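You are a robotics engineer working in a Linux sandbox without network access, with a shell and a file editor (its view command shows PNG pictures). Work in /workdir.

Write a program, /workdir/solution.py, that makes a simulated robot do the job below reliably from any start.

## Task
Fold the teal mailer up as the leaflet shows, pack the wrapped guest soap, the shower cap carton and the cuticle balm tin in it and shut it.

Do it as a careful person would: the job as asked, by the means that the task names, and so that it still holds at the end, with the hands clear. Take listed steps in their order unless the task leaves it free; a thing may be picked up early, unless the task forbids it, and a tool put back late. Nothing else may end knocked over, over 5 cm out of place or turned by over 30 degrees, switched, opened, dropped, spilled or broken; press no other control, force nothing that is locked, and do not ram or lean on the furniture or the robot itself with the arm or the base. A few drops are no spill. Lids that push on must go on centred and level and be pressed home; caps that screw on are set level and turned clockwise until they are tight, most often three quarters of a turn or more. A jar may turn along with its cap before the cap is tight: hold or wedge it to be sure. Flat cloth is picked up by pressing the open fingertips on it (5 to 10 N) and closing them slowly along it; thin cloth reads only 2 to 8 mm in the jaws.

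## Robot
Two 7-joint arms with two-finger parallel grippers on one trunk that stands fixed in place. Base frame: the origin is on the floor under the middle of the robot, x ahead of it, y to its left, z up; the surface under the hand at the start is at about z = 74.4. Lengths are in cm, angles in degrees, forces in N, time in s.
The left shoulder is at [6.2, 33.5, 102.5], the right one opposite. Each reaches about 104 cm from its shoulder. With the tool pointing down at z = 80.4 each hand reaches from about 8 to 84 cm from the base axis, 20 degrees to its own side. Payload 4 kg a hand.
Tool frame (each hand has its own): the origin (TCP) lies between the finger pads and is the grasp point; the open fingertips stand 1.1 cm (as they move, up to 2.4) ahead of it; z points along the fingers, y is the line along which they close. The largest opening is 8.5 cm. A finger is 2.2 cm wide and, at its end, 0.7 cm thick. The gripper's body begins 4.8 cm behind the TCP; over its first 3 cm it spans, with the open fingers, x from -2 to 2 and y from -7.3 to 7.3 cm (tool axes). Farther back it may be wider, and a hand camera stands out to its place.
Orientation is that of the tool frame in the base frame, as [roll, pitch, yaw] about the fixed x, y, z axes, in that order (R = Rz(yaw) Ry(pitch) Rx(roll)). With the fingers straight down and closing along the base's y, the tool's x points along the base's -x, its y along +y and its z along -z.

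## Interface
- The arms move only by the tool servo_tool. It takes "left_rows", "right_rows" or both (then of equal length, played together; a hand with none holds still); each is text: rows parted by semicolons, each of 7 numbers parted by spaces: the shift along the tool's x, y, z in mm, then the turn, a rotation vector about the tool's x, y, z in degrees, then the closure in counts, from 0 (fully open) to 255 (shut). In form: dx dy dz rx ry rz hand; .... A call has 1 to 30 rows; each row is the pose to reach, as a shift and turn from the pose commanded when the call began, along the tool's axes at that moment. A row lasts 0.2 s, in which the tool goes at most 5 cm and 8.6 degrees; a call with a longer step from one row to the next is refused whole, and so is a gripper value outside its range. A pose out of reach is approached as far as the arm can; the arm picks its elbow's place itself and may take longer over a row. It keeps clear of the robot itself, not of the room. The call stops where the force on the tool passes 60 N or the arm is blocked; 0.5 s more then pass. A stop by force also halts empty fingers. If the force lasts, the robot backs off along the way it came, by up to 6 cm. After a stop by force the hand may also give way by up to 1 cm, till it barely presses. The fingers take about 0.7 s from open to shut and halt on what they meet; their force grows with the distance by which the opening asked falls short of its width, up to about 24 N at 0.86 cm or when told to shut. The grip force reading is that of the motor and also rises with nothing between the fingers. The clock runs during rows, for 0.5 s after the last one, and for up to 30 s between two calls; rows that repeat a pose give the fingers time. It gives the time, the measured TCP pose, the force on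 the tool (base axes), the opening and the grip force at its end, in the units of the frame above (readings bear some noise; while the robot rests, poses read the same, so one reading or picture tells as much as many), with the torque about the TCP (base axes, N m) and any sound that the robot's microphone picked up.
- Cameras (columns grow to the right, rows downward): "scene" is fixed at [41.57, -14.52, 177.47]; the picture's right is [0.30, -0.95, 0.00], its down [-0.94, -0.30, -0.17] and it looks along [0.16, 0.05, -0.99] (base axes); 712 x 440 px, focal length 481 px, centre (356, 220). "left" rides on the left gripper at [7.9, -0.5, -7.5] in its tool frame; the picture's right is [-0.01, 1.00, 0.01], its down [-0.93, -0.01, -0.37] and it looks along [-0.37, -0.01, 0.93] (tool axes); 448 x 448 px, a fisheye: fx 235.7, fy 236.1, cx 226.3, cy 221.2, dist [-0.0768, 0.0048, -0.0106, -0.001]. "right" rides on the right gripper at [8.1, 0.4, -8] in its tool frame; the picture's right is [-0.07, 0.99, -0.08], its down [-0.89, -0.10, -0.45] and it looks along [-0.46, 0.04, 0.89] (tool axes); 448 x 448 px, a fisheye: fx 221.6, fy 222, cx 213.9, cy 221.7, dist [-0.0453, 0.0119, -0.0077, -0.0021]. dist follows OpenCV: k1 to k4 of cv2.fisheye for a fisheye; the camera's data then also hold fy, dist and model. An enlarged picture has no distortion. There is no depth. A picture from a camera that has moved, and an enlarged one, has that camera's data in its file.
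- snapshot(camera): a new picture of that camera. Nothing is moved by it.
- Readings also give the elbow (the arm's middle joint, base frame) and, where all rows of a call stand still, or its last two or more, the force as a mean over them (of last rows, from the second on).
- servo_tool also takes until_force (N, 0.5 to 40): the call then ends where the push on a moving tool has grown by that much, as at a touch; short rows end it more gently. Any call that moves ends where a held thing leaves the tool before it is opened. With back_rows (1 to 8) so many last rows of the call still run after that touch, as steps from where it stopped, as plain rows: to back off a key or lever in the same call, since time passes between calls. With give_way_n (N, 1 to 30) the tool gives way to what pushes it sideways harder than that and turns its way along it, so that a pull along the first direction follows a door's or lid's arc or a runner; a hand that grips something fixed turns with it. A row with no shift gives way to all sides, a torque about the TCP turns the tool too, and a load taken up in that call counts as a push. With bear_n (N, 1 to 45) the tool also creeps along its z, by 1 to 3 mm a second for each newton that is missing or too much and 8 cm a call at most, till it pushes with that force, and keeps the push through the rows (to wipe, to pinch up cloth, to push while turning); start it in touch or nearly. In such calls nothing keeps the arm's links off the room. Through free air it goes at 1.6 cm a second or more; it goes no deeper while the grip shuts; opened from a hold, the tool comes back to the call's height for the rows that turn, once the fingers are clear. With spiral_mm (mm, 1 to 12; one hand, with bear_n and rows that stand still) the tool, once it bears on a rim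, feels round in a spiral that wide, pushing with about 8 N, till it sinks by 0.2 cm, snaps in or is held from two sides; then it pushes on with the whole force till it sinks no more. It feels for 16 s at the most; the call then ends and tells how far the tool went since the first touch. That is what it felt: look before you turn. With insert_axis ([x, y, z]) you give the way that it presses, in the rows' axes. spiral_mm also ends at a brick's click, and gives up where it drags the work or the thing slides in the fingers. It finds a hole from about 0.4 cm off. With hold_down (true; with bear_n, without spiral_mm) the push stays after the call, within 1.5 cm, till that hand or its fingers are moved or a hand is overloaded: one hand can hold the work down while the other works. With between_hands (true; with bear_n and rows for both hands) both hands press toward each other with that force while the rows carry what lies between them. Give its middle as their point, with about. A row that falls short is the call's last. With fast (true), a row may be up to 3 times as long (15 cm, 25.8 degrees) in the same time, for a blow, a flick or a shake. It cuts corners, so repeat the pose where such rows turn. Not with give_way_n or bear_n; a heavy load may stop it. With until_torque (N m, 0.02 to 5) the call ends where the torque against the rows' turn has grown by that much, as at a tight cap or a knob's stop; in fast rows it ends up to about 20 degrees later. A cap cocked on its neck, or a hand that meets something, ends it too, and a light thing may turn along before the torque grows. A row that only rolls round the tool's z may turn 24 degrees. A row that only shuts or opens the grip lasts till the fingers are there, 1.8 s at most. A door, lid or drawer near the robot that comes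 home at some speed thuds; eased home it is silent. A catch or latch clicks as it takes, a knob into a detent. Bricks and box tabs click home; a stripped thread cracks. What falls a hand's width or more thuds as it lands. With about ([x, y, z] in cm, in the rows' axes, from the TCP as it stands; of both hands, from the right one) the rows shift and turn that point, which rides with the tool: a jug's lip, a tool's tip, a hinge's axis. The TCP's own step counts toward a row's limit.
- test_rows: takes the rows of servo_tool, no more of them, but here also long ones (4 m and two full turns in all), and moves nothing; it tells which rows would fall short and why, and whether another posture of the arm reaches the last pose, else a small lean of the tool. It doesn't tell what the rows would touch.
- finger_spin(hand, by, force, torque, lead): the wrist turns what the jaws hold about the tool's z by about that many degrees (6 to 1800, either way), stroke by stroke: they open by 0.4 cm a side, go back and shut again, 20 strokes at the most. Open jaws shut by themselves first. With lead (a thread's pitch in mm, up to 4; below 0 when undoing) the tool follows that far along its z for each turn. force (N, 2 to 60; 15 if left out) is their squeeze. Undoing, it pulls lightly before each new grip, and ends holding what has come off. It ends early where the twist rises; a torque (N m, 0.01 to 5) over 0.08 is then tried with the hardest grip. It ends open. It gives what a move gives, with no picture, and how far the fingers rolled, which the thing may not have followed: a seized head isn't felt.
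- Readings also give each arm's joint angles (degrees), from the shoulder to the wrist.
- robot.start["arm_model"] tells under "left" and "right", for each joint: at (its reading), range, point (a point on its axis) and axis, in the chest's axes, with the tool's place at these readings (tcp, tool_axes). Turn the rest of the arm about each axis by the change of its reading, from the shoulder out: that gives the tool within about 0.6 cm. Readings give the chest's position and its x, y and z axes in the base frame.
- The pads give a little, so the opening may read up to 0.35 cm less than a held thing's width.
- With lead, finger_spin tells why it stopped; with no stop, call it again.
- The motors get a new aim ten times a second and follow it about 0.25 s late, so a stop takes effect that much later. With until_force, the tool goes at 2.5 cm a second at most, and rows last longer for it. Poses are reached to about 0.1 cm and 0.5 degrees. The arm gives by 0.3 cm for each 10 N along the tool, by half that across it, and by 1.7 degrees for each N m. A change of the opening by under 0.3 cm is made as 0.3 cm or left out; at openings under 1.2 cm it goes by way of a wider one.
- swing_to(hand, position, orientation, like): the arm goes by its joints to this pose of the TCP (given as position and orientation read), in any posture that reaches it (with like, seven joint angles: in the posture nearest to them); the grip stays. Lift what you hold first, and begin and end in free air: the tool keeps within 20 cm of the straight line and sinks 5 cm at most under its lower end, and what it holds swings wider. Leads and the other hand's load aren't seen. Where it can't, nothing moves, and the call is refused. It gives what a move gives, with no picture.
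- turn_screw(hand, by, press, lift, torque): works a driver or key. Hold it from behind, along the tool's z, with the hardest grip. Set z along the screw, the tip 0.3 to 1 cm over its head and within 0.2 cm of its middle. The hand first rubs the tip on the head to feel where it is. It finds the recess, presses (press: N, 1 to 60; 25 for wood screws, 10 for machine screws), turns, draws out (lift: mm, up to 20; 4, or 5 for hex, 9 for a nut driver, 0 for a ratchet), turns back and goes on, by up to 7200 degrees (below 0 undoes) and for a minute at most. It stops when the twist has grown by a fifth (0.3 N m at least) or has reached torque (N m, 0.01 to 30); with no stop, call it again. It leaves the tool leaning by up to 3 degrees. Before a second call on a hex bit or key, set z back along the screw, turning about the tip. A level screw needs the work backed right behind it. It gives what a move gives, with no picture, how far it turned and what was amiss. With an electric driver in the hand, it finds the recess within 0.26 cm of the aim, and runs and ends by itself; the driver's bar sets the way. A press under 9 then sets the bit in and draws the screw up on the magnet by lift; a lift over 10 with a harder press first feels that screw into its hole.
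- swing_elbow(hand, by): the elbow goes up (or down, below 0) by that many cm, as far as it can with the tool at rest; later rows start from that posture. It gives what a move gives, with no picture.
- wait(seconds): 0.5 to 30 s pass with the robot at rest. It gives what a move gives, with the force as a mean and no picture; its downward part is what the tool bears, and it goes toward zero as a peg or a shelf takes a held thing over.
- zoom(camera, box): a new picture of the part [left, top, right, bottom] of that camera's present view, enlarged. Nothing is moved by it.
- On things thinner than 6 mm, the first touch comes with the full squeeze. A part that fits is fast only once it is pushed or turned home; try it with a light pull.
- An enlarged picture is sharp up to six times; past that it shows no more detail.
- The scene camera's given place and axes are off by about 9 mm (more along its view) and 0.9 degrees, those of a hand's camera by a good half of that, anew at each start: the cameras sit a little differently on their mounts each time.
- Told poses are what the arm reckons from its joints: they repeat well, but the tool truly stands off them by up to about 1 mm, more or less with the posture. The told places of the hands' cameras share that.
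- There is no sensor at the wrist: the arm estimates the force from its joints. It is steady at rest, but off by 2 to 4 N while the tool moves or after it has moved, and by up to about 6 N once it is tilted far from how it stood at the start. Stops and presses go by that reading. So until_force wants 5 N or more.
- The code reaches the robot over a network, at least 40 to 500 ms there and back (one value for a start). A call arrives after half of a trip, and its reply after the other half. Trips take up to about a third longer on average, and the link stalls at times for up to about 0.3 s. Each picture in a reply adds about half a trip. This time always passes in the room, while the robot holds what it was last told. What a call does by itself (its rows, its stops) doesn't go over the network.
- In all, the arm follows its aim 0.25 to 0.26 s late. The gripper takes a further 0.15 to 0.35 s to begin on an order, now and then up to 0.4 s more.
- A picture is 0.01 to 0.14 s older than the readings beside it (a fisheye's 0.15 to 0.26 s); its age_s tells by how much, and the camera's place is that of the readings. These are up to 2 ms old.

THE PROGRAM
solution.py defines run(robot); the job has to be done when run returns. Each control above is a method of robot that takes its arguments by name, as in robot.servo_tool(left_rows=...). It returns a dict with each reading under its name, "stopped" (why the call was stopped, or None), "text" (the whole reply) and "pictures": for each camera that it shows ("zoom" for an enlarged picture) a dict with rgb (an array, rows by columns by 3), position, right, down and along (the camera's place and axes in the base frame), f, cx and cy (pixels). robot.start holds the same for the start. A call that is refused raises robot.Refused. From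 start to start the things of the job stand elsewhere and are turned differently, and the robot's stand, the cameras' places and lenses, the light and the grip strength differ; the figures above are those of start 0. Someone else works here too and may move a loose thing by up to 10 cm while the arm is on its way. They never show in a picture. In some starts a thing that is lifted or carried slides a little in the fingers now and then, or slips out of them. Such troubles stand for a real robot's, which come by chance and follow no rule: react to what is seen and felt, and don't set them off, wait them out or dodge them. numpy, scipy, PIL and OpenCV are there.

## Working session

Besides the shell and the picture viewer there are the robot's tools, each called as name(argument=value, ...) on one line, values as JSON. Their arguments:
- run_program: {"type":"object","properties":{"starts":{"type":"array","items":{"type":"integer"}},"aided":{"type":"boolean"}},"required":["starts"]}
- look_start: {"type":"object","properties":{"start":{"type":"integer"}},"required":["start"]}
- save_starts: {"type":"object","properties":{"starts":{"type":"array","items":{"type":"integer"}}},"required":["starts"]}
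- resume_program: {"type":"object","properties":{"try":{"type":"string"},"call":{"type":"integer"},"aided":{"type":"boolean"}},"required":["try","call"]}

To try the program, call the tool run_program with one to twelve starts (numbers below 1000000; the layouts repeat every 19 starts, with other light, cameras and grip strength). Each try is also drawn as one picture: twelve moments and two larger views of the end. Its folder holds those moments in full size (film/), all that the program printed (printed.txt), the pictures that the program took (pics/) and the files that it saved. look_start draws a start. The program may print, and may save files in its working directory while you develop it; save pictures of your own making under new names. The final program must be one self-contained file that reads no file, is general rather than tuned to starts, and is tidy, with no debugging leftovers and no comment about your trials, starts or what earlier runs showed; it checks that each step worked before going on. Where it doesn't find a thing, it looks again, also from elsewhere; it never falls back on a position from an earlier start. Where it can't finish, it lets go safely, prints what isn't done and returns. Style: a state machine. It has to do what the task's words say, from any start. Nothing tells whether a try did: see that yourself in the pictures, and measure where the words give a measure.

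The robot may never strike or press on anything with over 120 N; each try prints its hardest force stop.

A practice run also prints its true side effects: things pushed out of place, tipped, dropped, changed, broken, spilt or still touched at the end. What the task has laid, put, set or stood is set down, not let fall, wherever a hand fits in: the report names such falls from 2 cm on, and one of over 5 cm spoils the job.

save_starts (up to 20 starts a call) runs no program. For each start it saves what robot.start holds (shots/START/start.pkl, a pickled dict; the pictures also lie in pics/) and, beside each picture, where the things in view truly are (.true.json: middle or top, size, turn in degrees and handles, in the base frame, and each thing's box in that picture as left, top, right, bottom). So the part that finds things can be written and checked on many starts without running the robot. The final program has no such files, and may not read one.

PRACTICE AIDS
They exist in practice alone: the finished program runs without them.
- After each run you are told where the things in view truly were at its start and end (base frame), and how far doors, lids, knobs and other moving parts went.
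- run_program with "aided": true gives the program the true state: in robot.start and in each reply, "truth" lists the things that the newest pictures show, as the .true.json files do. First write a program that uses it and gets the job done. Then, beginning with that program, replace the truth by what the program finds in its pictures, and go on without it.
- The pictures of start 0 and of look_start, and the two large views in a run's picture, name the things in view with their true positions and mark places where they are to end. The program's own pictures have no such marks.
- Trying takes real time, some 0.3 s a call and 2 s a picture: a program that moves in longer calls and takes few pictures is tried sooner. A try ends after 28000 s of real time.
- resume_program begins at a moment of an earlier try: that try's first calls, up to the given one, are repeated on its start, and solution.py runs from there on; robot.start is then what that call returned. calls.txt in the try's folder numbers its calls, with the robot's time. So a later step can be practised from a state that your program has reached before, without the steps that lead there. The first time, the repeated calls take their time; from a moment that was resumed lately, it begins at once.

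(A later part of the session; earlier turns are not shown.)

run_program(starts=[86,87,88,89,90,91,92,93,94,95])

```text
start 86: the program ran to its end; ended at 762 s after 406 calls; force stops 0; side effects: none; picture: runs/062_start86/film.png
truly, at the start (base frame, cm): teal mailer middle [53.0, -24.0, 74.2], turned -118.0 degrees; wrapped guest soap middle [53.0, -57.9, 74.9], turned -144.0 degrees; teal mailer inside top [53.4, -24.2, 74.3], turned -118.0 degrees; shower cap carton middle [67.5, -48.5, 74.9], turned -130.0 degrees; cuticle balm tin middle [62.0, 13.7, 74.9], turned 164.0 degrees; teal mailer left front ear middle [51.3, -9.7, 74.2], turned to -0.0 degrees (shut 90.0, open 0.0); teal mailer front wall middle [45.6, -20.0, 74.2], turned to 0.0 degrees (shut 90.0, open 0.0); teal mailer right inner wall middle [44.2, -40.5, 74.2], turned to 0.0 degrees (shut 90.0, open 0.0); teal mailer right back ear middle [54.8, -38.4, 74.2], turned to 0.0 degrees (shut 90.0, open 0.0); teal mailer left outer wall middle [58.9, -13.0, 74.2], turned to -0.0 degrees (shut 90.0, open 0.0); teal mailer right wall top middle [45.7, -37.8, 74.2], turned to 0.0 degrees (shut 90.0, open 0.0); teal mailer right lid wing middle [62.9, -41.7, 74.2], turned to 0.0 degrees (shut 90.0, open 0.0); teal mailer left wall top middle [60.4, -10.2, 74.2], turned to 0.0 degrees (shut 90.0, open 0.0); teal mailer left inner wall middle [61.9, -7.5, 74.2], turned to 0.0 degrees (shut 90.0, open 0.0); teal mailer right outer wall middle [47.1, -35.0, 74.2], turned to 0.0 degrees (shut 90.0, open 0.0); teal mailer right front ear middle [40.1, -30.5, 74.2], turned to -0.0 degrees (shut 90.0, open 0.0)
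truly, at the end (base frame, cm): teal mailer right wall top middle [57.6, -9.5, 80.0], turned to 87.8 degrees (shut 90.0, open 0.0); teal mailer left wall top middle [57.3, 9.2, 80.0], turned to 88.1 degrees (shut 90.0, open 0.0); teal mailer right lid wing middle [57.4, -8.9, 77.7], turned to 88.4 degrees (shut 90.0, open 0.0); teal mailer right outer wall middle [57.6, -9.7, 77.1], turned to 89.6 degrees (shut 90.0, open 0.0); teal mailer left outer wall middle [57.3, 9.5, 77.1], turned to 89.6 degrees (shut 90.0, open 0.0); teal mailer left lid wing middle [57.2, 8.7, 77.7], turned to 88.1 degrees (shut 90.0, open 0.0); teal mailer right inner wall middle [57.6, -9.2, 77.1], turned to 92.1 degrees (shut 90.0, open 0.0); teal mailer left inner wall middle [57.3, 9.0, 77.1], turned to 92.1 degrees (shut 90.0, open 0.0); teal mailer lid middle [57.4, -0.1, 79.9], turned to 89.7 degrees (shut 90.0, open 0.0); teal mailer tuck flap middle [52.0, -0.2, 77.2], turned to 89.9 degrees (shut 90.0, open 0.0); teal mailer front wall middle [51.8, -0.2, 77.0], turned to 89.1 degrees (shut 90.0, open 0.0); teal mailer back wall middle [63.0, 0.0, 77.1], turned to 91.3 degrees (shut 90.0, open 0.0)
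truly, parts that move: teal mailer left front ear turns from 90 (shut) to 0 (open) degrees: -0 at the start, -0 to 172 on the way, 89.5 at the end; teal mailer front wall turns from 90 (shut) to 0 (open) degrees: 0 at the start, -49.4 to 134 on the way, 89.1 at the end; teal mailer right inner wall turns from 90 (shut) to 0 (open) degrees: 0 at the start, 0 to 107.3 on the way, 92.1 at the end; teal mailer right back ear turns from 90 (shut) to 0 (open) degrees: 0 at the start, 0 to 172 on the way, 89.5 at the end; teal mailer left outer wall turns from 90 (shut) to 0 (open) degrees: -0 at the start, -0.6 to 89.7 on the way, 89.6 at the end; teal mailer right wall top turns from 90 (shut) to 0 (open) degrees: 0 at the start, 0 to 102.6 on the way, 87.8 at the end; teal mailer right lid wing turns from 90 (shut) to 0 (open) degrees: 0 at the start, -0.4 to 95.9 on the way, 88.4 at the end; teal mailer left wall top turns from 90 (shut) to 0 (open) degrees: 0 at the start, 0 to 100.8 on the way, 88.1 at the end
The mailer is folded, packed and shut.

start 87: the program ran to its end; ended at 797 s after 442 calls; force stops 0; side effects: none; picture: runs/062_start87/film.png
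truly, at the start (base frame, cm): teal mailer middle [54.1, 19.3, 73.7], turned -167.0 degrees; wrapped guest soap middle [67.3, -11.0, 74.4], turned 120.0 degrees; teal mailer inside top [54.2, 18.9, 73.8], turned -167.0 degrees; shower cap carton middle [59.7, -22.9, 74.4], turned -63.0 degrees; cuticle balm tin middle [44.4, 49.1, 74.5], turned -136.0 degrees; teal mailer right front ear middle [40.7, 24.8, 73.7], turned to -0.0 degrees (shut 90.0, open 0.0); teal mailer front wall middle [52.2, 27.6, 73.7], turned to 0.0 degrees (shut 90.0, open 0.0); teal mailer right lid wing middle [47.4, 0.2, 73.7], turned to 0.0 degrees (shut 90.0, open 0.0); teal mailer right back ear middle [44.5, 8.5, 73.7], turned to 0.0 degrees (shut 90.0, open 0.0); teal mailer right outer wall middle [42.0, 16.5, 73.7], turned to -0.0 degrees (shut 90.0, open 0.0); teal mailer right wall top middle [38.9, 15.8, 73.7], turned to 0.0 degrees (shut 90.0, open 0.0); teal mailer right inner wall middle [35.9, 15.1, 73.7], turned to 0.0 degrees (shut 90.0, open 0.0); teal mailer left front ear middle [63.7, 30.1, 73.7], turned to -0.0 degrees (shut 90.0, open 0.0); teal mailer lid middle [58.0, 2.9, 73.7], turned to -0.0 degrees (shut 90.0, open 0.0); teal mailer tuck flap middle [59.8, -5.0, 73.7], turned to -0.0 degrees (shut 90.0, open 0.0); teal mailer back wall middle [56.1, 11.0, 73.7], turned to -0.0 degrees (shut 90.0, open 0.0)
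truly, at the end (base frame, cm): teal mailer right wall top middle [57.5, -9.6, 79.5], turned to 88.0 degrees (shut 90.0, open 0.0); teal mailer left wall top middle [57.5, 9.1, 79.5], turned to 88.0 degrees (shut 90.0, open 0.0); teal mailer right lid wing middle [57.3, -9.1, 77.2], turned to 88.3 degrees (shut 90.0, open 0.0); teal mailer right outer wall middle [57.5, -9.8, 76.6], turned to 89.6 degrees (shut 90.0, open 0.0); teal mailer right inner wall middle [57.5, -9.4, 76.6], turned to 92.0 degrees (shut 90.0, open 0.0); teal mailer left lid wing middle [57.3, 8.6, 77.2], turned to 88.3 degrees (shut 90.0, open 0.0); teal mailer left outer wall middle [57.5, 9.4, 76.6], turned to 89.6 degrees (shut 90.0, open 0.0); teal mailer left inner wall middle [57.5, 8.9, 76.6], turned to 92.0 degrees (shut 90.0, open 0.0); teal mailer lid middle [57.5, -0.2, 79.4], turned to 89.4 degrees (shut 90.0, open 0.0); teal mailer tuck flap middle [52.0, -0.2, 76.7], turned to 90.2 degrees (shut 90.0, open 0.0); teal mailer front wall middle [51.8, -0.2, 76.5], turned to 89.1 degrees (shut 90.0, open 0.0); teal mailer back wall middle [63.0, -0.2, 76.6], turned to 91.3 degrees (shut 90.0, open 0.0)
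truly, parts that move: teal mailer right front ear turns from 90 (shut) to 0 (open) degrees: -0 at the start, -0 to 169.9 on the way, 89.5 at the end; teal mailer front wall turns from 90 (shut) to 0 (open) degrees: 0 at the start, -50.1 to 133.2 on the way, 89.1 at the end; teal mailer right lid wing turns from 90 (shut) to 0 (open) degrees: 0 at the start, -7.4 to 97.8 on the way, 88.3 at the end; teal mailer right back ear turns from 90 (shut) to 0 (open) degrees: 0 at the start, 0 to 172 on the way, 89.5 at the end; teal mailer right outer wall turns from 90 (shut) to 0 (open) degrees: -0 at the start, -0.8 to 89.8 on the way, 89.6 at the end; teal mailer right wall top turns from 90 (shut) to 0 (open) degrees: 0 at the start, 0 to 101.2 on the way, 88 at the end; teal mailer right inner wall turns from 90 (shut) to 0 (open) degrees: 0 at the start, 0 to 103.1 on the way, 92 at the end; teal mailer left front ear turns from 90 (shut) to 0 (open) degrees: -0 at the start, -0 to 172 on the way, 89.5 at the end
The mailer is folded, packed and shut.

start 88: the program ran to its end; ended at 739 s after 410 calls; force stops 0; side effects: none; picture: runs/062_start88/film.png
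truly, at the start (base frame, cm): teal mailer middle [45.1, -14.1, 74.4], turned -63.0 degrees; wrapped guest soap middle [53.9, -43.1, 75.1], turned -35.0 degrees; teal mailer inside top [45.5, -14.0, 74.5], turned -63.0 degrees; shower cap carton middle [65.5, 21.5, 75.2], turned 11.0 degrees; cuticle balm tin middle [32.0, -32.8, 75.2], turned -9.0 degrees; teal mailer left wall top middle [38.1, -0.2, 74.4], turned to 0.0 degrees (shut 90.0, open 0.0); teal mailer left inner wall middle [36.7, 2.6, 74.4], turned to 0.0 degrees (shut 90.0, open 0.0); teal mailer left outer wall middle [39.5, -3.0, 74.4], turned to -0.0 degrees (shut 90.0, open 0.0); teal mailer left front ear middle [32.3, -7.4, 74.4], turned to -0.0 degrees (shut 90.0, open 0.0); teal mailer right inner wall middle [53.6, -30.8, 74.4], turned to 0.0 degrees (shut 90.0, open 0.0); teal mailer left back ear middle [47.2, 0.2, 74.4], turned to 0.0 degrees (shut 90.0, open 0.0); teal mailer right wall top middle [52.2, -28.1, 74.4], turned to 0.0 degrees (shut 90.0, open 0.0); teal mailer right front ear middle [43.0, -28.4, 74.4], turned to -0.0 degrees (shut 90.0, open 0.0); teal mailer right outer wall middle [50.8, -25.3, 74.4], turned to 0.0 degrees (shut 90.0, open 0.0); teal mailer left lid wing middle [55.4, 3.3, 74.4], turned to 0.0 degrees (shut 90.0, open 0.0); teal mailer front wall middle [37.6, -18.0, 74.4], turned to 0.0 degrees (shut 90.0, open 0.0)
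truly, at the end (base frame, cm): teal mailer right wall top middle [57.9, -9.5, 80.2], turned to 87.8 degrees (shut 90.0, open 0.0); teal mailer left wall top middle [57.6, 9.2, 80.2], turned to 87.8 degrees (shut 90.0, open 0.0); teal mailer right lid wing middle [57.7, -8.9, 78.0], turned to 88.8 degrees (shut 90.0, open 0.0); teal mailer right outer wall middle [57.9, -9.8, 77.3], turned to 89.5 degrees (shut 90.0, open 0.0); teal mailer left lid wing middle [57.5, 8.7, 78.0], turned to 88.3 degrees (shut 90.0, open 0.0); teal mailer left outer wall middle [57.6, 9.5, 77.3], turned to 89.6 degrees (shut 90.0, open 0.0); teal mailer right inner wall middle [57.9, -9.2, 77.4], turned to 91.6 degrees (shut 90.0, open 0.0); teal mailer left inner wall middle [57.6, 9.0, 77.4], turned to 92.1 degrees (shut 90.0, open 0.0); teal mailer lid middle [57.7, -0.1, 80.2], turned to 89.0 degrees (shut 90.0, open 0.0); teal mailer tuck flap middle [52.3, -0.2, 77.6], turned to 90.6 degrees (shut 90.0, open 0.0); teal mailer front wall middle [52.1, -0.2, 77.3], turned to 89.1 degrees (shut 90.0, open 0.0); teal mailer back wall middle [63.3, -0.1, 77.3], turned to 91.3 degrees (shut 90.0, open 0.0)
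truly, parts that move: teal mailer left wall top turns from 90 (shut) to 0 (open) degrees: 0 at the start, 0 to 100.9 on the way, 87.8 at the end; teal mailer left inner wall turns from 90 (shut) to 0 (open) degrees: 0 at the start, 0 to 106.9 on the way, 92.1 at the end; teal mailer left outer wall turns from 90 (shut) to 0 (open) degrees: -0 at the start, -0.7 to 90.4 on the way, 89.6 at the end; teal mailer left front ear turns from 90 (shut) to 0 (open) degrees: -0 at the start, -0 to 172 on the way, 89.5 at the end; teal mailer right inner wall turns from 90 (shut) to 0 (open) degrees: 0 at the start, 0 to 104.3 on the way, 91.6 at the end; teal mailer left back ear turns from 90 (shut) to 0 (open) degrees: 0 at the start, -0.1 to 171.9 on the way, 89.5 at the end; teal mailer right wall top turns from 90 (shut) to 0 (open) degrees: 0 at the start, 0 to 103.4 on the way, 87.8 at the end; teal mailer right front ear turns from 90 (shut) to 0 (open) degrees: -0 at the start, -0 to 172 on the way, 89.5 at the end
The mailer is folded, packed and shut.

start 89: the program ran to its end; ended at 907 s after 502 calls; force stops 0; side effects: none; picture: runs/062_start89/film.png
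truly, at the start (base frame, cm): teal mailer middle [45.4, 8.3, 73.9], turned 107.0 degrees; wrapped guest soap middle [57.8, -25.5, 74.8], turned 178.0 degrees; teal mailer inside top [45.0, 8.2, 74.0], turned 107.0 degrees; shower cap carton middle [64.7, -23.1, 74.7], turned 91.0 degrees; cuticle balm tin middle [57.5, 25.7, 74.7], turned 90.0 degrees; teal mailer right front ear middle [49.9, 22.0, 73.9], turned to -0.0 degrees (shut 90.0, open 0.0); teal mailer right outer wall middle [41.8, 20.2, 73.9], turned to -0.0 degrees (shut 90.0, open 0.0); teal mailer right wall top middle [40.8, 23.2, 73.9], turned to -0.0 degrees (shut 90.0, open 0.0); teal mailer front wall middle [53.5, 10.8, 73.9], turned to 0.0 degrees (shut 90.0, open 0.0); teal mailer right inner wall middle [39.9, 26.2, 73.9], turned to 0.0 degrees (shut 90.0, open 0.0); teal mailer left inner wall middle [50.9, -9.6, 73.9], turned to -0.0 degrees (shut 90.0, open 0.0); teal mailer left wall top middle [50.0, -6.6, 73.9], turned to -0.0 degrees (shut 90.0, open 0.0); teal mailer right back ear middle [34.0, 17.1, 73.9], turned to -0.0 degrees (shut 90.0, open 0.0); teal mailer left outer wall middle [49.1, -3.7, 73.9], turned to -0.0 degrees (shut 90.0, open 0.0); teal mailer left back ear middle [40.9, -5.4, 73.9], turned to 0.0 degrees (shut 90.0, open 0.0); teal mailer back wall middle [37.3, 5.8, 73.9], turned to -0.0 degrees (shut 90.0, open 0.0)
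truly, at the end (base frame, cm): teal mailer right wall top middle [57.0, -9.5, 79.8], turned to 87.7 degrees (shut 90.0, open 0.0); teal mailer left wall top middle [57.1, 9.3, 79.8], turned to 87.8 degrees (shut 90.0, open 0.0); teal mailer right lid wing middle [56.8, -8.9, 77.5], turned to 88.4 degrees (shut 90.0, open 0.0); teal mailer right outer wall middle [57.0, -9.7, 76.9], turned to 89.6 degrees (shut 90.0, open 0.0); teal mailer left lid wing middle [56.9, 8.7, 77.5], turned to 88.1 degrees (shut 90.0, open 0.0); teal mailer left outer wall middle [57.1, 9.5, 76.9], turned to 89.6 degrees (shut 90.0, open 0.0); teal mailer right inner wall middle [57.0, -9.2, 76.9], turned to 92.1 degrees (shut 90.0, open 0.0); teal mailer left inner wall middle [57.1, 9.0, 76.9], turned to 92.4 degrees (shut 90.0, open 0.0); teal mailer lid middle [57.0, -0.1, 79.7], turned to 89.2 degrees (shut 90.0, open 0.0); teal mailer tuck flap middle [51.6, -0.1, 77.0], turned to 90.4 degrees (shut 90.0, open 0.0); teal mailer front wall middle [51.4, -0.1, 76.8], turned to 89.1 degrees (shut 90.0, open 0.0); teal mailer back wall middle [62.6, -0.1, 76.9], turned to 91.3 degrees (shut 90.0, open 0.0)
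truly, parts that move: teal mailer right front ear turns from 90 (shut) to 0 (open) degrees: -0 at the start, -0 to 171.9 on the way, 89.5 at the end; teal mailer right outer wall turns from 90 (shut) to 0 (open) degrees: -0 at the start, -1.1 to 90.2 on the way, 89.6 at the end; teal mailer right wall top turns from 90 (shut) to 0 (open) degrees: -0 at the start, -0 to 102.2 on the way, 87.7 at the end; teal mailer front wall turns from 90 (shut) to 0 (open) degrees: 0 at the start, -50.8 to 133.1 on the way, 89.1 at the end; teal mailer right inner wall turns from 90 (shut) to 0 (open) degrees: 0 at the start, 0 to 107.4 on the way, 92.1 at the end; teal mailer left inner wall turns from 90 (shut) to 0 (open) degrees: -0 at the start, -0 to 103.9 on the way, 92.4 at the end; teal mailer left wall top turns from 90 (shut) to 0 (open) degrees: -0 at the start, -0.1 to 103.6 on the way, 87.8 at the end; teal mailer right back ear turns from 90 (shut) to 0 (open) degrees: -0 at the start, -0.1 to 172 on the way, 89.5 at the end
The mailer is folded, packed and shut.

start 90: the program ran to its end; ended at 793 s after 448 calls; force stops 0; side effects: none; picture: runs/062_start90/film.png
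truly, at the start (base frame, cm): teal mailer middle [63.0, -6.5, 73.2], turned 99.0 degrees; wrapped guest soap middle [70.1, -31.1, 74.0], turned -158.0 degrees; teal mailer inside top [62.6, -6.6, 73.3], turned 99.0 degrees; shower cap carton middle [36.2, -32.0, 74.0], turned -172.0 degrees; cuticle balm tin middle [44.4, 24.1, 73.9], turned 91.0 degrees; teal mailer left lid wing middle [47.9, -20.0, 73.2], turned to 0.0 degrees (shut 90.0, open 0.0); teal mailer right lid wing middle [44.5, 1.6, 73.2], turned to 0.0 degrees (shut 90.0, open 0.0); teal mailer left back ear middle [56.7, -19.5, 73.2], turned to 0.0 degrees (shut 90.0, open 0.0); teal mailer right back ear middle [52.9, 3.8, 73.2], turned to 0.0 degrees (shut 90.0, open 0.0); teal mailer right inner wall middle [60.1, 12.0, 73.2], turned to 0.0 degrees (shut 90.0, open 0.0); teal mailer right wall top middle [60.6, 8.9, 73.2], turned to 0.0 degrees (shut 90.0, open 0.0); teal mailer lid middle [46.4, -9.2, 73.2], turned to -0.0 degrees (shut 90.0, open 0.0); teal mailer right outer wall middle [61.1, 5.8, 73.2], turned to -0.0 degrees (shut 90.0, open 0.0); teal mailer tuck flap middle [38.4, -10.4, 73.2], turned to -0.0 degrees (shut 90.0, open 0.0); teal mailer left inner wall middle [66.0, -25.0, 73.2], turned to 0.0 degrees (shut 90.0, open 0.0); teal mailer left wall top middle [65.5, -21.9, 73.2], turned to 0.0 degrees (shut 90.0, open 0.0)
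truly, at the end (base frame, cm): teal mailer right wall top middle [57.6, -9.6, 79.0], turned to 88.7 degrees (shut 90.0, open 0.0); teal mailer left wall top middle [57.6, 9.2, 79.0], turned to 88.0 degrees (shut 90.0, open 0.0); teal mailer right outer wall middle [57.6, -9.8, 76.1], turned to 89.5 degrees (shut 90.0, open 0.0); teal mailer right lid wing middle [57.5, -9.0, 76.7], turned to 88.9 degrees (shut 90.0, open 0.0); teal mailer right inner wall middle [57.6, -9.3, 76.2], turned to 90.7 degrees (shut 90.0, open 0.0); teal mailer left outer wall middle [57.6, 9.4, 76.1], turned to 89.6 degrees (shut 90.0, open 0.0); teal mailer left inner wall middle [57.6, 8.9, 76.2], turned to 92.0 degrees (shut 90.0, open 0.0); teal mailer lid middle [57.6, -0.2, 78.9], turned to 90.3 degrees (shut 90.0, open 0.0); teal mailer front wall middle [52.0, -0.2, 76.1], turned to 89.1 degrees (shut 90.0, open 0.0); teal mailer tuck flap middle [52.2, -0.2, 76.1], turned to 89.3 degrees (shut 90.0, open 0.0); teal mailer back wall middle [63.1, -0.2, 76.1], turned to 91.3 degrees (shut 90.0, open 0.0)
truly, parts that move: teal mailer left lid wing turns from 90 (shut) to 0 (open) degrees: 0 at the start, 0 to 97.7 on the way, 88.3 at the end; teal mailer right lid wing turns from 90 (shut) to 0 (open) degrees: 0 at the start, -7.2 to 97.9 on the way, 88.9 at the end; teal mailer left back ear turns from 90 (shut) to 0 (open) degrees: 0 at the start, -0.1 to 172 on the way, 89.5 at the end; teal mailer right back ear turns from 90 (shut) to 0 (open) degrees: 0 at the start, 0 to 172 on the way, 89.5 at the end; teal mailer right inner wall turns from 90 (shut) to 0 (open) degrees: 0 at the start, 0 to 101.8 on the way, 90.7 at the end; teal mailer right wall top turns from 90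 (shut) to 0 (open) degrees: 0 at the start, 0 to 103.4 on the way, 88.7 at the end; teal mailer lid turns from 90 (shut) to 0 (open) degrees: -0 at the start, -4.4 to 90.3 on the way, 90.3 at the end; teal mailer right outer wall turns from 90 (shut) to 0 (open) degrees: -0 at the start, -1.1 to 90.4 on the way, 89.5 at the end
The mailer is folded, packed and shut.

start 91: the program ran to its end; ended at 896 s after 504 calls; force stops 0; side effects: none; picture: runs/062_start91/film.png
truly, at the start (base frame, cm): teal mailer middle [59.2, -15.1, 74.8], turned 66.0 degrees; wrapped guest soap middle [68.8, -43.9, 75.6], turned 60.0 degrees; teal mailer inside top [58.8, -14.9, 74.9], turned 66.0 degrees; shower cap carton middle [63.1, 22.0, 75.6], turned -161.0 degrees; cuticle balm tin middle [40.6, -33.6, 75.5], turned 76.0 degrees; teal mailer right lid wing middle [48.0, 1.8, 74.8], turned to 0.0 degrees (shut 90.0, open 0.0); teal mailer right back ear middle [56.3, -0.9, 74.8], turned to 0.0 degrees (shut 90.0, open 0.0); teal mailer right inner wall middle [66.7, 2.1, 74.8], turned to 0.0 degrees (shut 90.0, open 0.0); teal mailer right wall top middle [65.5, -0.7, 74.8], turned to 0.0 degrees (shut 90.0, open 0.0); teal mailer right outer wall middle [64.2, -3.6, 74.8], turned to -0.0 degrees (shut 90.0, open 0.0); teal mailer lid middle [43.7, -8.3, 74.8], turned to -0.0 degrees (shut 90.0, open 0.0); teal mailer left inner wall middle [51.7, -32.2, 74.8], turned to 0.0 degrees (shut 90.0, open 0.0); teal mailer back wall middle [51.4, -11.6, 74.8], turned to -0.0 degrees (shut 90.0, open 0.0); teal mailer tuck flap middle [36.4, -5.0, 74.8], turned to -0.0 degrees (shut 90.0, open 0.0); teal mailer left wall top middle [52.9, -29.4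, 74.8], turned to 0.0 degrees (shut 90.0, open 0.0); teal mailer left outer wall middle [54.2, -26.5, 74.8], turned to -0.0 degrees (shut 90.0, open 0.0)
truly, at the end (base frame, cm): teal mailer inside top [58.0, -0.2, 74.9], turned -90.0 degrees; teal mailer right wall top middle [57.6, -9.6, 80.6], turned to 87.7 degrees (shut 90.0, open 0.0); teal mailer left wall top middle [57.5, 9.1, 80.6], turned to 88.1 degrees (shut 90.0, open 0.0); teal mailer right lid wing middle [57.4, -9.0, 78.4], turned to 88.5 degrees (shut 90.0, open 0.0); teal mailer right outer wall middle [57.6, -9.8, 77.7], turned to 89.6 degrees (shut 90.0, open 0.0); teal mailer left lid wing middle [57.4, 8.6, 78.4], turned to 88.1 degrees (shut 90.0, open 0.0); teal mailer left outer wall middle [57.5, 9.4, 77.7], turned to 89.6 degrees (shut 90.0, open 0.0); teal mailer right inner wall middle [57.6, -9.3, 77.8], turned to 92.0 degrees (shut 90.0, open 0.0); teal mailer left inner wall middle [57.5, 8.9, 77.8], turned to 91.9 degrees (shut 90.0, open 0.0); teal mailer lid middle [57.5, -0.2, 80.5], turned to 89.4 degrees (shut 90.0, open 0.0); teal mailer tuck flap middle [52.1, -0.3, 77.9], turned to 90.2 degrees (shut 90.0, open 0.0); teal mailer front wall middle [51.9, -0.3, 77.7], turned to 89.1 degrees (shut 90.0, open 0.0); teal mailer back wall middle [63.1, -0.2, 77.7], turned to 91.3 degrees (shut 90.0, open 0.0)
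truly, parts that move: teal mailer right lid wing turns from 90 (shut) to 0 (open) degrees: 0 at the start, -0.3 to 97.5 on the way, 88.5 at the end; teal mailer right back ear turns from 90 (shut) to 0 (open) degrees: 0 at the start, -0.1 to 172 on the way, 89.5 at the end; teal mailer right inner wall turns from 90 (shut) to 0 (open) degrees: 0 at the start, 0 to 107 on the way, 92 at the end; teal mailer right wall top turns from 90 (shut) to 0 (open) degrees: 0 at the start, 0 to 103 on the way, 87.7 at the end; teal mailer right outer wall turns from 90 (shut) to 0 (open) degrees: -0 at the start, -0.6 to 90.4 on the way, 89.6 at the end; teal mailer lid turns from 90 (shut) to 0 (open) degrees: -0 at the start, -4.3 to 89.4 on the way, 89.4 at the end; teal mailer left inner wall turns from 90 (shut) to 0 (open) degrees: 0 at the start, 0 to 103 on the way, 91.9 at the end; teal mailer back wall turns from 90 (shut) to 0 (open) degrees: -0 at the start, -0.1 to 91.3 on the way, 91.3 at the end
pack_item: what the hand held has slipped out
The mailer is folded, packed and shut.

start 92: the program ran to its end; ended at 775 s after 384 calls; force stops 0; side effects: none; picture: runs/062_start92/film.png
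truly, at the start (base frame, cm): teal mailer middle [45.1, -15.7, 74.7], turned -101.0 degrees; wrapped guest soap middle [54.5, -44.8, 75.4], turned 97.0 degrees; teal mailer inside top [45.5, -15.8, 74.8], turned -101.0 degrees; shower cap carton middle [75.4, 9.3, 75.5], turned -5.0 degrees; cuticle balm tin middle [47.7, -49.4, 75.5], turned 177.0 degrees; teal mailer right inner wall middle [41.4, -34.0, 74.7], turned to 0.0 degrees (shut 90.0, open 0.0); teal mailer right back ear middle [50.9, -28.9, 74.7], turned to 0.0 degrees (shut 90.0, open 0.0); teal mailer right wall top middle [42.0, -31.0, 74.7], turned to 0.0 degrees (shut 90.0, open 0.0); teal mailer right lid wing middle [59.6, -29.8, 74.7], turned to 0.0 degrees (shut 90.0, open 0.0); teal mailer right outer wall middle [42.6, -28.0, 74.7], turned to 0.0 degrees (shut 90.0, open 0.0); teal mailer left front ear middle [39.2, -2.5, 74.7], turned to -0.0 degrees (shut 90.0, open 0.0); teal mailer left inner wall middle [48.8, 2.6, 74.7], turned to 0.0 degrees (shut 90.0, open 0.0); teal mailer left wall top middle [48.1, -0.4, 74.7], turned to 0.0 degrees (shut 90.0, open 0.0); teal mailer left outer wall middle [47.5, -3.4, 74.7], turned to -0.0 degrees (shut 90.0, open 0.0); teal mailer right front ear middle [34.6, -25.6, 74.7], turned to -0.0 degrees (shut 90.0, open 0.0); teal mailer front wall middle [36.8, -14.0, 74.7], turned to 0.0 degrees (shut 90.0, open 0.0)
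truly, at the end (base frame, cm): teal mailer right wall top middle [57.3, -9.6, 80.5], turned to 87.4 degrees (shut 90.0, open 0.0); teal mailer left wall top middle [57.3, 9.2, 80.5], turned to 88.0 degrees (shut 90.0, open 0.0); teal mailer right lid wing middle [57.2, -9.0, 78.3], turned to 88.3 degrees (shut 90.0, open 0.0); teal mailer right outer wall middle [57.3, -9.8, 77.6], turned to 89.6 degrees (shut 90.0, open 0.0); teal mailer left lid wing middle [57.1, 8.6, 78.3], turned to 88.1 degrees (shut 90.0, open 0.0); teal mailer left outer wall middle [57.3, 9.4, 77.6], turned to 89.6 degrees (shut 90.0, open 0.0); teal mailer right inner wall middle [57.3, -9.3, 77.7], turned to 92.4 degrees (shut 90.0, open 0.0); teal mailer left inner wall middle [57.3, 8.9, 77.7], turned to 92.2 degrees (shut 90.0, open 0.0); teal mailer lid middle [57.3, -0.2, 80.5], turned to 89.4 degrees (shut 90.0, open 0.0); teal mailer tuck flap middle [51.9, -0.2, 77.8], turned to 90.2 degrees (shut 90.0, open 0.0); teal mailer front wall middle [51.7, -0.2, 77.6], turned to 89.1 degrees (shut 90.0, open 0.0); teal mailer back wall middle [62.9, -0.2, 77.6], turned to 91.3 degrees (shut 90.0, open 0.0)
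truly, parts that move: teal mailer right inner wall turns from 90 (shut) to 0 (open) degrees: 0 at the start, 0 to 107.1 on the way, 92.4 at the end; teal mailer right back ear turns from 90 (shut) to 0 (open) degrees: 0 at the start, 0 to 172 on the way, 89.5 at the end; teal mailer right wall top turns from 90 (shut) to 0 (open) degrees: 0 at the start, 0 to 100.3 on the way, 87.4 at the end; teal mailer right lid wing turns from 90 (shut) to 0 (open) degrees: 0 at the start, -0.3 to 97.8 on the way, 88.3 at the end; teal mailer right outer wall turns from 90 (shut) to 0 (open) degrees: 0 at the start, -0.7 to 90.1 on the way, 89.6 at the end; teal mailer left front ear turns from 90 (shut) to 0 (open) degrees: -0 at the start, -0 to 168.2 on the way, 89.5 at the end; teal mailer left inner wall turns from 90 (shut) to 0 (open) degrees: 0 at the start, 0 to 102.8 on the way, 92.2 at the end; teal mailer left wall top turns from 90 (shut) to 0 (open) degrees: 0 at the start, -0.1 to 101 on the way, 88 at the end
The mailer is folded, packed and shut.

start 93: the program ran to its end; ended at 934 s after 450 calls; force stops 0; side effects: none; picture: runs/062_start93/film.png
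truly, at the start (base frame, cm): teal mailer middle [51.9, 2.8, 74.9], turned -97.0 degrees; wrapped guest soap middle [64.2, -23.4, 75.7], turned -145.0 degrees; teal mailer inside top [52.3, 2.8, 75.0], turned -97.0 degrees; shower cap carton middle [40.5, -25.9, 75.7], turned -27.0 degrees; cuticle balm tin middle [47.4, 33.3, 75.6], turned -134.0 degrees; teal mailer left front ear middle [45.1, 15.5, 74.9], turned to -0.0 degrees (shut 90.0, open 0.0); teal mailer right inner wall middle [49.7, -15.8, 74.9], turned to 0.0 degrees (shut 90.0, open 0.0); teal mailer right wall top middle [50.1, -12.7, 74.9], turned to 0.0 degrees (shut 90.0, open 0.0); teal mailer right front ear middle [42.3, -7.9, 74.9], turned to -0.0 degrees (shut 90.0, open 0.0); teal mailer left outer wall middle [53.4, 15.2, 74.9], turned to -0.0 degrees (shut 90.0, open 0.0); teal mailer left wall top middle [53.8, 18.3, 74.9], turned to 0.0 degrees (shut 90.0, open 0.0); teal mailer right outer wall middle [50.4, -9.6, 74.9], turned to -0.0 degrees (shut 90.0, open 0.0); teal mailer left inner wall middle [54.2, 21.4, 74.9], turned to 0.0 degrees (shut 90.0, open 0.0); teal mailer front wall middle [43.5, 3.8, 74.9], turned to 0.0 degrees (shut 90.0, open 0.0); teal mailer right back ear middle [58.8, -9.9, 74.9], turned to 0.0 degrees (shut 90.0, open 0.0); teal mailer left back ear middle [61.6, 13.5, 74.9], turned to 0.0 degrees (shut 90.0, open 0.0)
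truly, at the end (base frame, cm): teal mailer left wall top middle [57.4, 9.3, 80.7], turned to 87.7 degrees (shut 90.0, open 0.0); teal mailer right wall top middle [57.4, -9.4, 80.7], turned to 87.8 degrees (shut 90.0, open 0.0); teal mailer left lid wing middle [57.2, 8.8, 78.5], turned to 88.1 degrees (shut 90.0, open 0.0); teal mailer right lid wing middle [57.2, -8.9, 78.5], turned to 88.4 degrees (shut 90.0, open 0.0); teal mailer left outer wall middle [57.4, 9.6, 77.8], turned to 89.6 degrees (shut 90.0, open 0.0); teal mailer right outer wall middle [57.4, -9.7, 77.8], turned to 89.6 degrees (shut 90.0, open 0.0); teal mailer left inner wall middle [57.4, 9.1, 77.9], turned to 92.4 degrees (shut 90.0, open 0.0); teal mailer lid middle [57.3, -0.1, 80.7], turned to 89.1 degrees (shut 90.0, open 0.0); teal mailer tuck flap middle [51.9, -0.1, 78.0], turned to 90.5 degrees (shut 90.0, open 0.0); teal mailer front wall middle [51.7, -0.1, 77.8], turned to 89.1 degrees (shut 90.0, open 0.0); teal mailer back wall middle [62.9, 0.0, 77.8], turned to 91.3 degrees (shut 90.0, open 0.0)
truly, parts that move: teal mailer left front ear turns from 90 (shut) to 0 (open) degrees: -0 at the start, -0 to 171.4 on the way, 89.5 at the end; teal mailer right inner wall turns from 90 (shut) to 0 (open) degrees: 0 at the start, 0 to 107 on the way, 92 at the end; teal mailer right wall top turns from 90 (shut) to 0 (open) degrees: 0 at the start, 0 to 101.2 on the way, 87.8 at the end; teal mailer right front ear turns from 90 (shut) to 0 (open) degrees: -0 at the start, -0 to 172 on the way, 89.5 at the end; teal mailer left outer wall turns from 90 (shut) to 0 (open) degrees: -0 at the start, -1 to 90.4 on the way, 89.6 at the end; teal mailer left wall top turns from 90 (shut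) to 0 (open) degrees: 0 at the start, 0 to 103.5 on the way, 87.7 at the end; teal mailer right outer wall turns from 90 (shut) to 0 (open) degrees: -0 at the start, -0.8 to 90 on the way, 89.6 at the end; teal mailer left inner wall turns from 90 (shut) to 0 (open) degrees: 0 at the start, 0 to 102.4 on the way, 92.4 at the end
The mailer is folded, packed and shut.

start 94: the program ran to its end; ended at 827 s after 443 calls; force stops 0; side effects: none; picture: runs/062_start94/film.png
truly, at the start (base frame, cm): teal mailer middle [60.6, -19.2, 74.4], turned -25.0 degrees; wrapped guest soap middle [52.1, 15.3, 75.2], turned 66.0 degrees; teal mailer inside top [60.8, -18.9, 74.5], turned -25.0 degrees; shower cap carton middle [51.5, -38.9, 75.2], turned 119.0 degrees; cuticle balm tin middle [65.8, -45.3, 75.2], turned 115.0 degrees; teal mailer left lid wing middle [57.8, 0.8, 74.4], turned to 0.0 degrees (shut 90.0, open 0.0); teal mailer left back ear middle [53.4, -6.7, 74.4], turned to 0.0 degrees (shut 90.0, open 0.0); teal mailer front wall middle [57.0, -26.9, 74.4], turned to 0.0 degrees (shut 90.0, open 0.0); teal mailer lid middle [67.7, -3.9, 74.4], turned to -0.0 degrees (shut 90.0, open 0.0); teal mailer left outer wall middle [49.2, -14.0, 74.4], turned to -0.0 degrees (shut 90.0, open 0.0); teal mailer left wall top middle [46.4, -12.7, 74.4], turned to -0.0 degrees (shut 90.0, open 0.0); teal mailer back wall middle [64.2, -11.5, 74.4], turned to -0.0 degrees (shut 90.0, open 0.0); teal mailer left inner wall middle [43.6, -11.4, 74.4], turned to -0.0 degrees (shut 90.0, open 0.0); teal mailer left front ear middle [46.4, -21.8, 74.4], turned to -0.0 degrees (shut 90.0, open 0.0); teal mailer tuck flap middle [71.1, 3.4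, 74.4], turned to -0.0 degrees (shut 90.0, open 0.0); teal mailer right front ear middle [67.8, -31.7, 74.4], turned to -0.0 degrees (shut 90.0, open 0.0)
truly, at the end (base frame, cm): teal mailer right wall top middle [57.8, -9.5, 80.2], turned to 87.4 degrees (shut 90.0, open 0.0); teal mailer left wall top middle [57.7, 9.3, 80.2], turned to 87.8 degrees (shut 90.0, open 0.0); teal mailer right lid wing middle [57.7, -8.9, 78.0], turned to 88.3 degrees (shut 90.0, open 0.0); teal mailer right outer wall middle [57.8, -9.7, 77.3], turned to 89.6 degrees (shut 90.0, open 0.0); teal mailer left lid wing middle [57.6, 8.7, 78.0], turned to 88.3 degrees (shut 90.0, open 0.0); teal mailer left outer wall middle [57.7, 9.5, 77.3], turned to 89.6 degrees (shut 90.0, open 0.0); teal mailer right inner wall middle [57.8, -9.2, 77.4], turned to 92.5 degrees (shut 90.0, open 0.0); teal mailer left inner wall middle [57.7, 9.0, 77.4], turned to 92.1 degrees (shut 90.0, open 0.0); teal mailer lid middle [57.8, -0.1, 80.2], turned to 89.4 degrees (shut 90.0, open 0.0); teal mailer tuck flap middle [52.3, -0.1, 77.5], turned to 90.2 degrees (shut 90.0, open 0.0); teal mailer front wall middle [52.2, -0.1, 77.3], turned to 89.1 degrees (shut 90.0, open 0.0); teal mailer back wall middle [63.3, -0.1, 77.3], turned to 91.3 degrees (shut 90.0, open 0.0)
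truly, parts that move: teal mailer left lid wing turns from 90 (shut) to 0 (open) degrees: 0 at the start, -0.2 to 98.2 on the way, 88.3 at the end; teal mailer left back ear turns from 90 (shut) to 0 (open) degrees: 0 at the start, 0 to 172 on the way, 89.5 at the end; teal mailer front wall turns from 90 (shut) to 0 (open) degrees: 0 at the start, -49.9 to 132.9 on the way, 89.1 at the end; teal mailer lid turns from 90 (shut) to 0 (open) degrees: -0 at the start, -3.7 to 89.4 on the way, 89.4 at the end; teal mailer left outer wall turns from 90 (shut) to 0 (open) degrees: -0 at the start, -0.8 to 90.4 on the way, 89.6 at the end; teal mailer left wall top turns from 90 (shut) to 0 (open) degrees: -0 at the start, -0 to 101.2 on the way, 87.8 at the end; teal mailer back wall turns from 90 (shut) to 0 (open) degrees: -0 at the start, -0.1 to 91.3 on the way, 91.3 at the end; teal mailer left inner wall turns from 90 (shut) to 0 (open) degrees: -0 at the start, -0 to 106.9 on the way, 92.1 at the end
The mailer is folded, packed and shut.

start 95: the program ran to its end; ended at 831 s after 453 calls; force stops 0; side effects: none; picture: runs/062_start95/film.png
truly, at the start (base frame, cm): teal mailer middle [50.8, -11.2, 74.5], turned -49.0 degrees; wrapped guest soap middle [58.1, -38.7, 75.2], turned 179.0 degrees; teal mailer inside top [51.1, -11.0, 74.6], turned -49.0 degrees; shower cap carton middle [45.4, -46.2, 75.2], turned 33.0 degrees; cuticle balm tin middle [72.4, 17.0, 75.2], turned -150.0 degrees; teal mailer left lid wing middle [56.7, 8.2, 74.5], turned to 0.0 degrees (shut 90.0, open 0.0); teal mailer left back ear middle [49.5, 3.2, 74.5], turned to 0.0 degrees (shut 90.0, open 0.0); teal mailer lid middle [63.7, -0.2, 74.5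], turned to -0.0 degrees (shut 90.0, open 0.0); teal mailer back wall middle [57.3, -5.7, 74.5], turned to -0.0 degrees (shut 90.0, open 0.0); teal mailer left outer wall middle [42.7, -1.7, 74.5], turned to -0.0 degrees (shut 90.0, open 0.0); teal mailer left wall top middle [40.7, 0.6, 74.5], turned to -0.0 degrees (shut 90.0, open 0.0); teal mailer left inner wall middle [38.7, 3.0, 74.5], turned to -0.0 degrees (shut 90.0, open 0.0); teal mailer tuck flap middle [69.8, 5.0, 74.5], turned to -0.0 degrees (shut 90.0, open 0.0); teal mailer right front ear middle [52.2, -25.6, 74.5], turned to -0.0 degrees (shut 90.0, open 0.0); teal mailer left front ear middle [36.8, -7.7, 74.5], turned to -0.0 degrees (shut 90.0, open 0.0); teal mailer right lid wing middle [70.9, -8.4, 74.5], turned to 0.0 degrees (shut 90.0, open 0.0)
truly, at the end (base frame, cm): teal mailer right wall top middle [57.4, -9.5, 80.3], turned to 87.8 degrees (shut 90.0, open 0.0); teal mailer left wall top middle [57.5, 9.2, 80.3], turned to 88.0 degrees (shut 90.0, open 0.0); teal mailer right lid wing middle [57.3, -9.0, 78.0], turned to 88.3 degrees (shut 90.0, open 0.0); teal mailer right outer wall middle [57.4, -9.7, 77.4], turned to 89.6 degrees (shut 90.0, open 0.0); teal mailer left lid wing middle [57.3, 8.7, 78.0], turned to 88.0 degrees (shut 90.0, open 0.0); teal mailer left outer wall middle [57.5, 9.5, 77.4], turned to 89.6 degrees (shut 90.0, open 0.0); teal mailer right inner wall middle [57.4, -9.3, 77.4], turned to 92.1 degrees (shut 90.0, open 0.0); teal mailer left inner wall middle [57.5, 9.0, 77.4], turned to 92.1 degrees (shut 90.0, open 0.0); teal mailer lid middle [57.4, -0.1, 80.2], turned to 89.4 degrees (shut 90.0, open 0.0); teal mailer tuck flap middle [52.0, -0.1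, 77.5], turned to 90.2 degrees (shut 90.0, open 0.0); teal mailer front wall middle [51.8, -0.1, 77.3], turned to 89.2 degrees (shut 90.0, open 0.0); teal mailer back wall middle [63.0, -0.2, 77.4], turned to 91.2 degrees (shut 90.0, open 0.0)
truly, parts that move: teal mailer left lid wing turns from 90 (shut) to 0 (open) degrees: 0 at the start, -7.1 to 98.1 on the way, 88 at the end; teal mailer left back ear turns from 90 (shut) to 0 (open) degrees: 0 at the start, 0 to 172 on the way, 89.5 at the end; teal mailer lid turns from 90 (shut) to 0 (open) degrees: -0 at the start, -4.5 to 89.4 on the way, 89.4 at the end; teal mailer back wall turns from 90 (shut) to 0 (open) degrees: -0 at the start, -0.1 to 139.2 on the way, 91.2 at the end; teal mailer left outer wall turns from 90 (shut) to 0 (open) degrees: -0 at the start, -0.6 to 90.4 on the way, 89.6 at the end; teal mailer left wall top turns from 90 (shut) to 0 (open) degrees: -0 at the start, -0 to 103.5 on the way, 88 at the end; teal mailer left inner wall turns from 90 (shut) to 0 (open) degrees: -0 at the start, -0 to 102.4 on the way, 92.1 at the end; teal mailer tuck flap turns from 90 (shut) to 0 (open) degrees: -0 at the start, -0 to 114.3 on the way, 90.2 at the end
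The mailer is folded, packed and shut.
```

```bash
cd /workdir && md5sum solution.py dev/final_062.py && wc solution.py && ls runs | tail -15 && cat dev/P && ls runs/062_start91 runs/062_start91/pics | head -150 && cat runs/062_start91/printed.txt
```

```text
a9050ad603cc050474fe179ef86e74c4  solution.py
a9050ad603cc050474fe179ef86e74c4  dev/final_062.py
 1584  8836 76440 solution.py
060_start81
060_start82
060_start83
061_start84
061_start85
062_start86
062_start87
062_start88
062_start89
062_start90
062_start91
062_start92
062_start93
062_start94
062_start95
#!/usr/bin/env python3
"""P run pattern [slice] : montage"""
import sys,glob,cv2,re,os,numpy as np
run=sorted(glob.glob('/workdir/runs/'+sys.argv[1]) or glob.glob('/workdir/runs/'+sys.argv[1]+'*'))[-1]
f=[x for x in sorted(glob.glob(run+'/pics/*.png')) if re.search(sys.argv[2],x.split('/')[-1])]
if len(sys.argv)>3: f=eval('f['+sys.argv[3]+']')
a=[cv2.imread(x) for x in f]; H=int(os.environ.get('H',360))
a=[cv2.resize(x,(x.shape[1]*H//x.shape[0],H),interpolation=cv2.INTER_AREA) for x in a]
for x,n in zip(a,f): cv2.putText(x,n.split('/')[-1],(3,15),0,.5,(0,0,255),1)
rows=[[]]
for x in a:
    if sum(y.shape[1] for y in rows[-1])+x.shape[1]>1440: rows.append([])
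    rows[-1].append(x)
rows=[np.hstack(r) for r in rows]; W=max(r.shape[1] for r in rows)
cv2.imwrite('/workdir/dev/v.png',np.vstack([np.pad(r,((0,0),(0,W-r.shape[1]),(0,0))) for r in rows]))
runs/062_start91:
calls.txt
film
film.png
pics
printed.txt
solution.py

runs/062_start91/pics:
000_left.json
000_left.png
000_right.json
000_right.png
000_scene.json
000_scene.png
007_scene.json
007_scene.png
008_left.json
008_left.png
009_right.json
009_right.png
012_left.json
012_left.png
013_right.json
013_right.png
018_left.json
018_left.png
019_right.json
019_right.png
035_scene.json
035_scene.png
036_left.json
036_left.png
037_right.json
037_right.png
041_right.json
041_right.png
044_right.json
044_right.png
061_scene.json
061_scene.png
062_left.json
062_left.png
063_right.json
063_right.png
067_left.json
067_left.png
070_left.json
070_left.png
087_scene.json
087_scene.png
088_left.json
088_left.png
089_right.json
089_right.png
091_scene.json
091_scene.png
092_left.json
092_left.png
093_right.json
093_right.png
108_scene.json
108_scene.png
109_left.json
109_left.png
110_right.json
110_right.png
112_scene.json
112_scene.png
113_left.json
113_left.png
114_right.json
114_right.png
127_scene.json
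127_scene.png
128_left.json
128_left.png
129_right.json
129_right.png
131_scene.json
131_scene.png
132_left.json
132_left.png
133_right.json
133_right.png
143_scene.json
143_scene.png
144_left.json
144_left.png
145_right.json
145_right.png
147_scene.json
147_scene.png
148_left.json
148_left.png
149_right.json
149_right.png
167_scene.json
167_scene.png
168_left.json
168_left.png
169_right.json
169_right.png
187_scene.json
187_scene.png
188_right.json
188_right.png
204_scene.json
204_scene.png
205_left.json
205_left.png
221_scene.json
221_scene.png
222_right.json
222_right.png
234_scene.json
234_scene.png
235_right.json
235_right.png
246_scene.json
246_scene.png
247_left.json
247_left.png
248_right.json
248_right.png
267_scene.json
267_scene.png
268_right.json
268_right.png
284_scene.json
284_scene.png
285_left.json
285_left.png
304_scene.json
304_scene.png
305_left.json
305_left.png
306_right.json
306_right.png
309_right.json
309_right.png
313_scene.json
313_scene.png
314_left.json
314_left.png
315_right.json
315_right.png
318_scene.json
318_scene.png
319_left.json
pack_item: what the hand held has slipped out
The mailer is folded, packed and shut.
```

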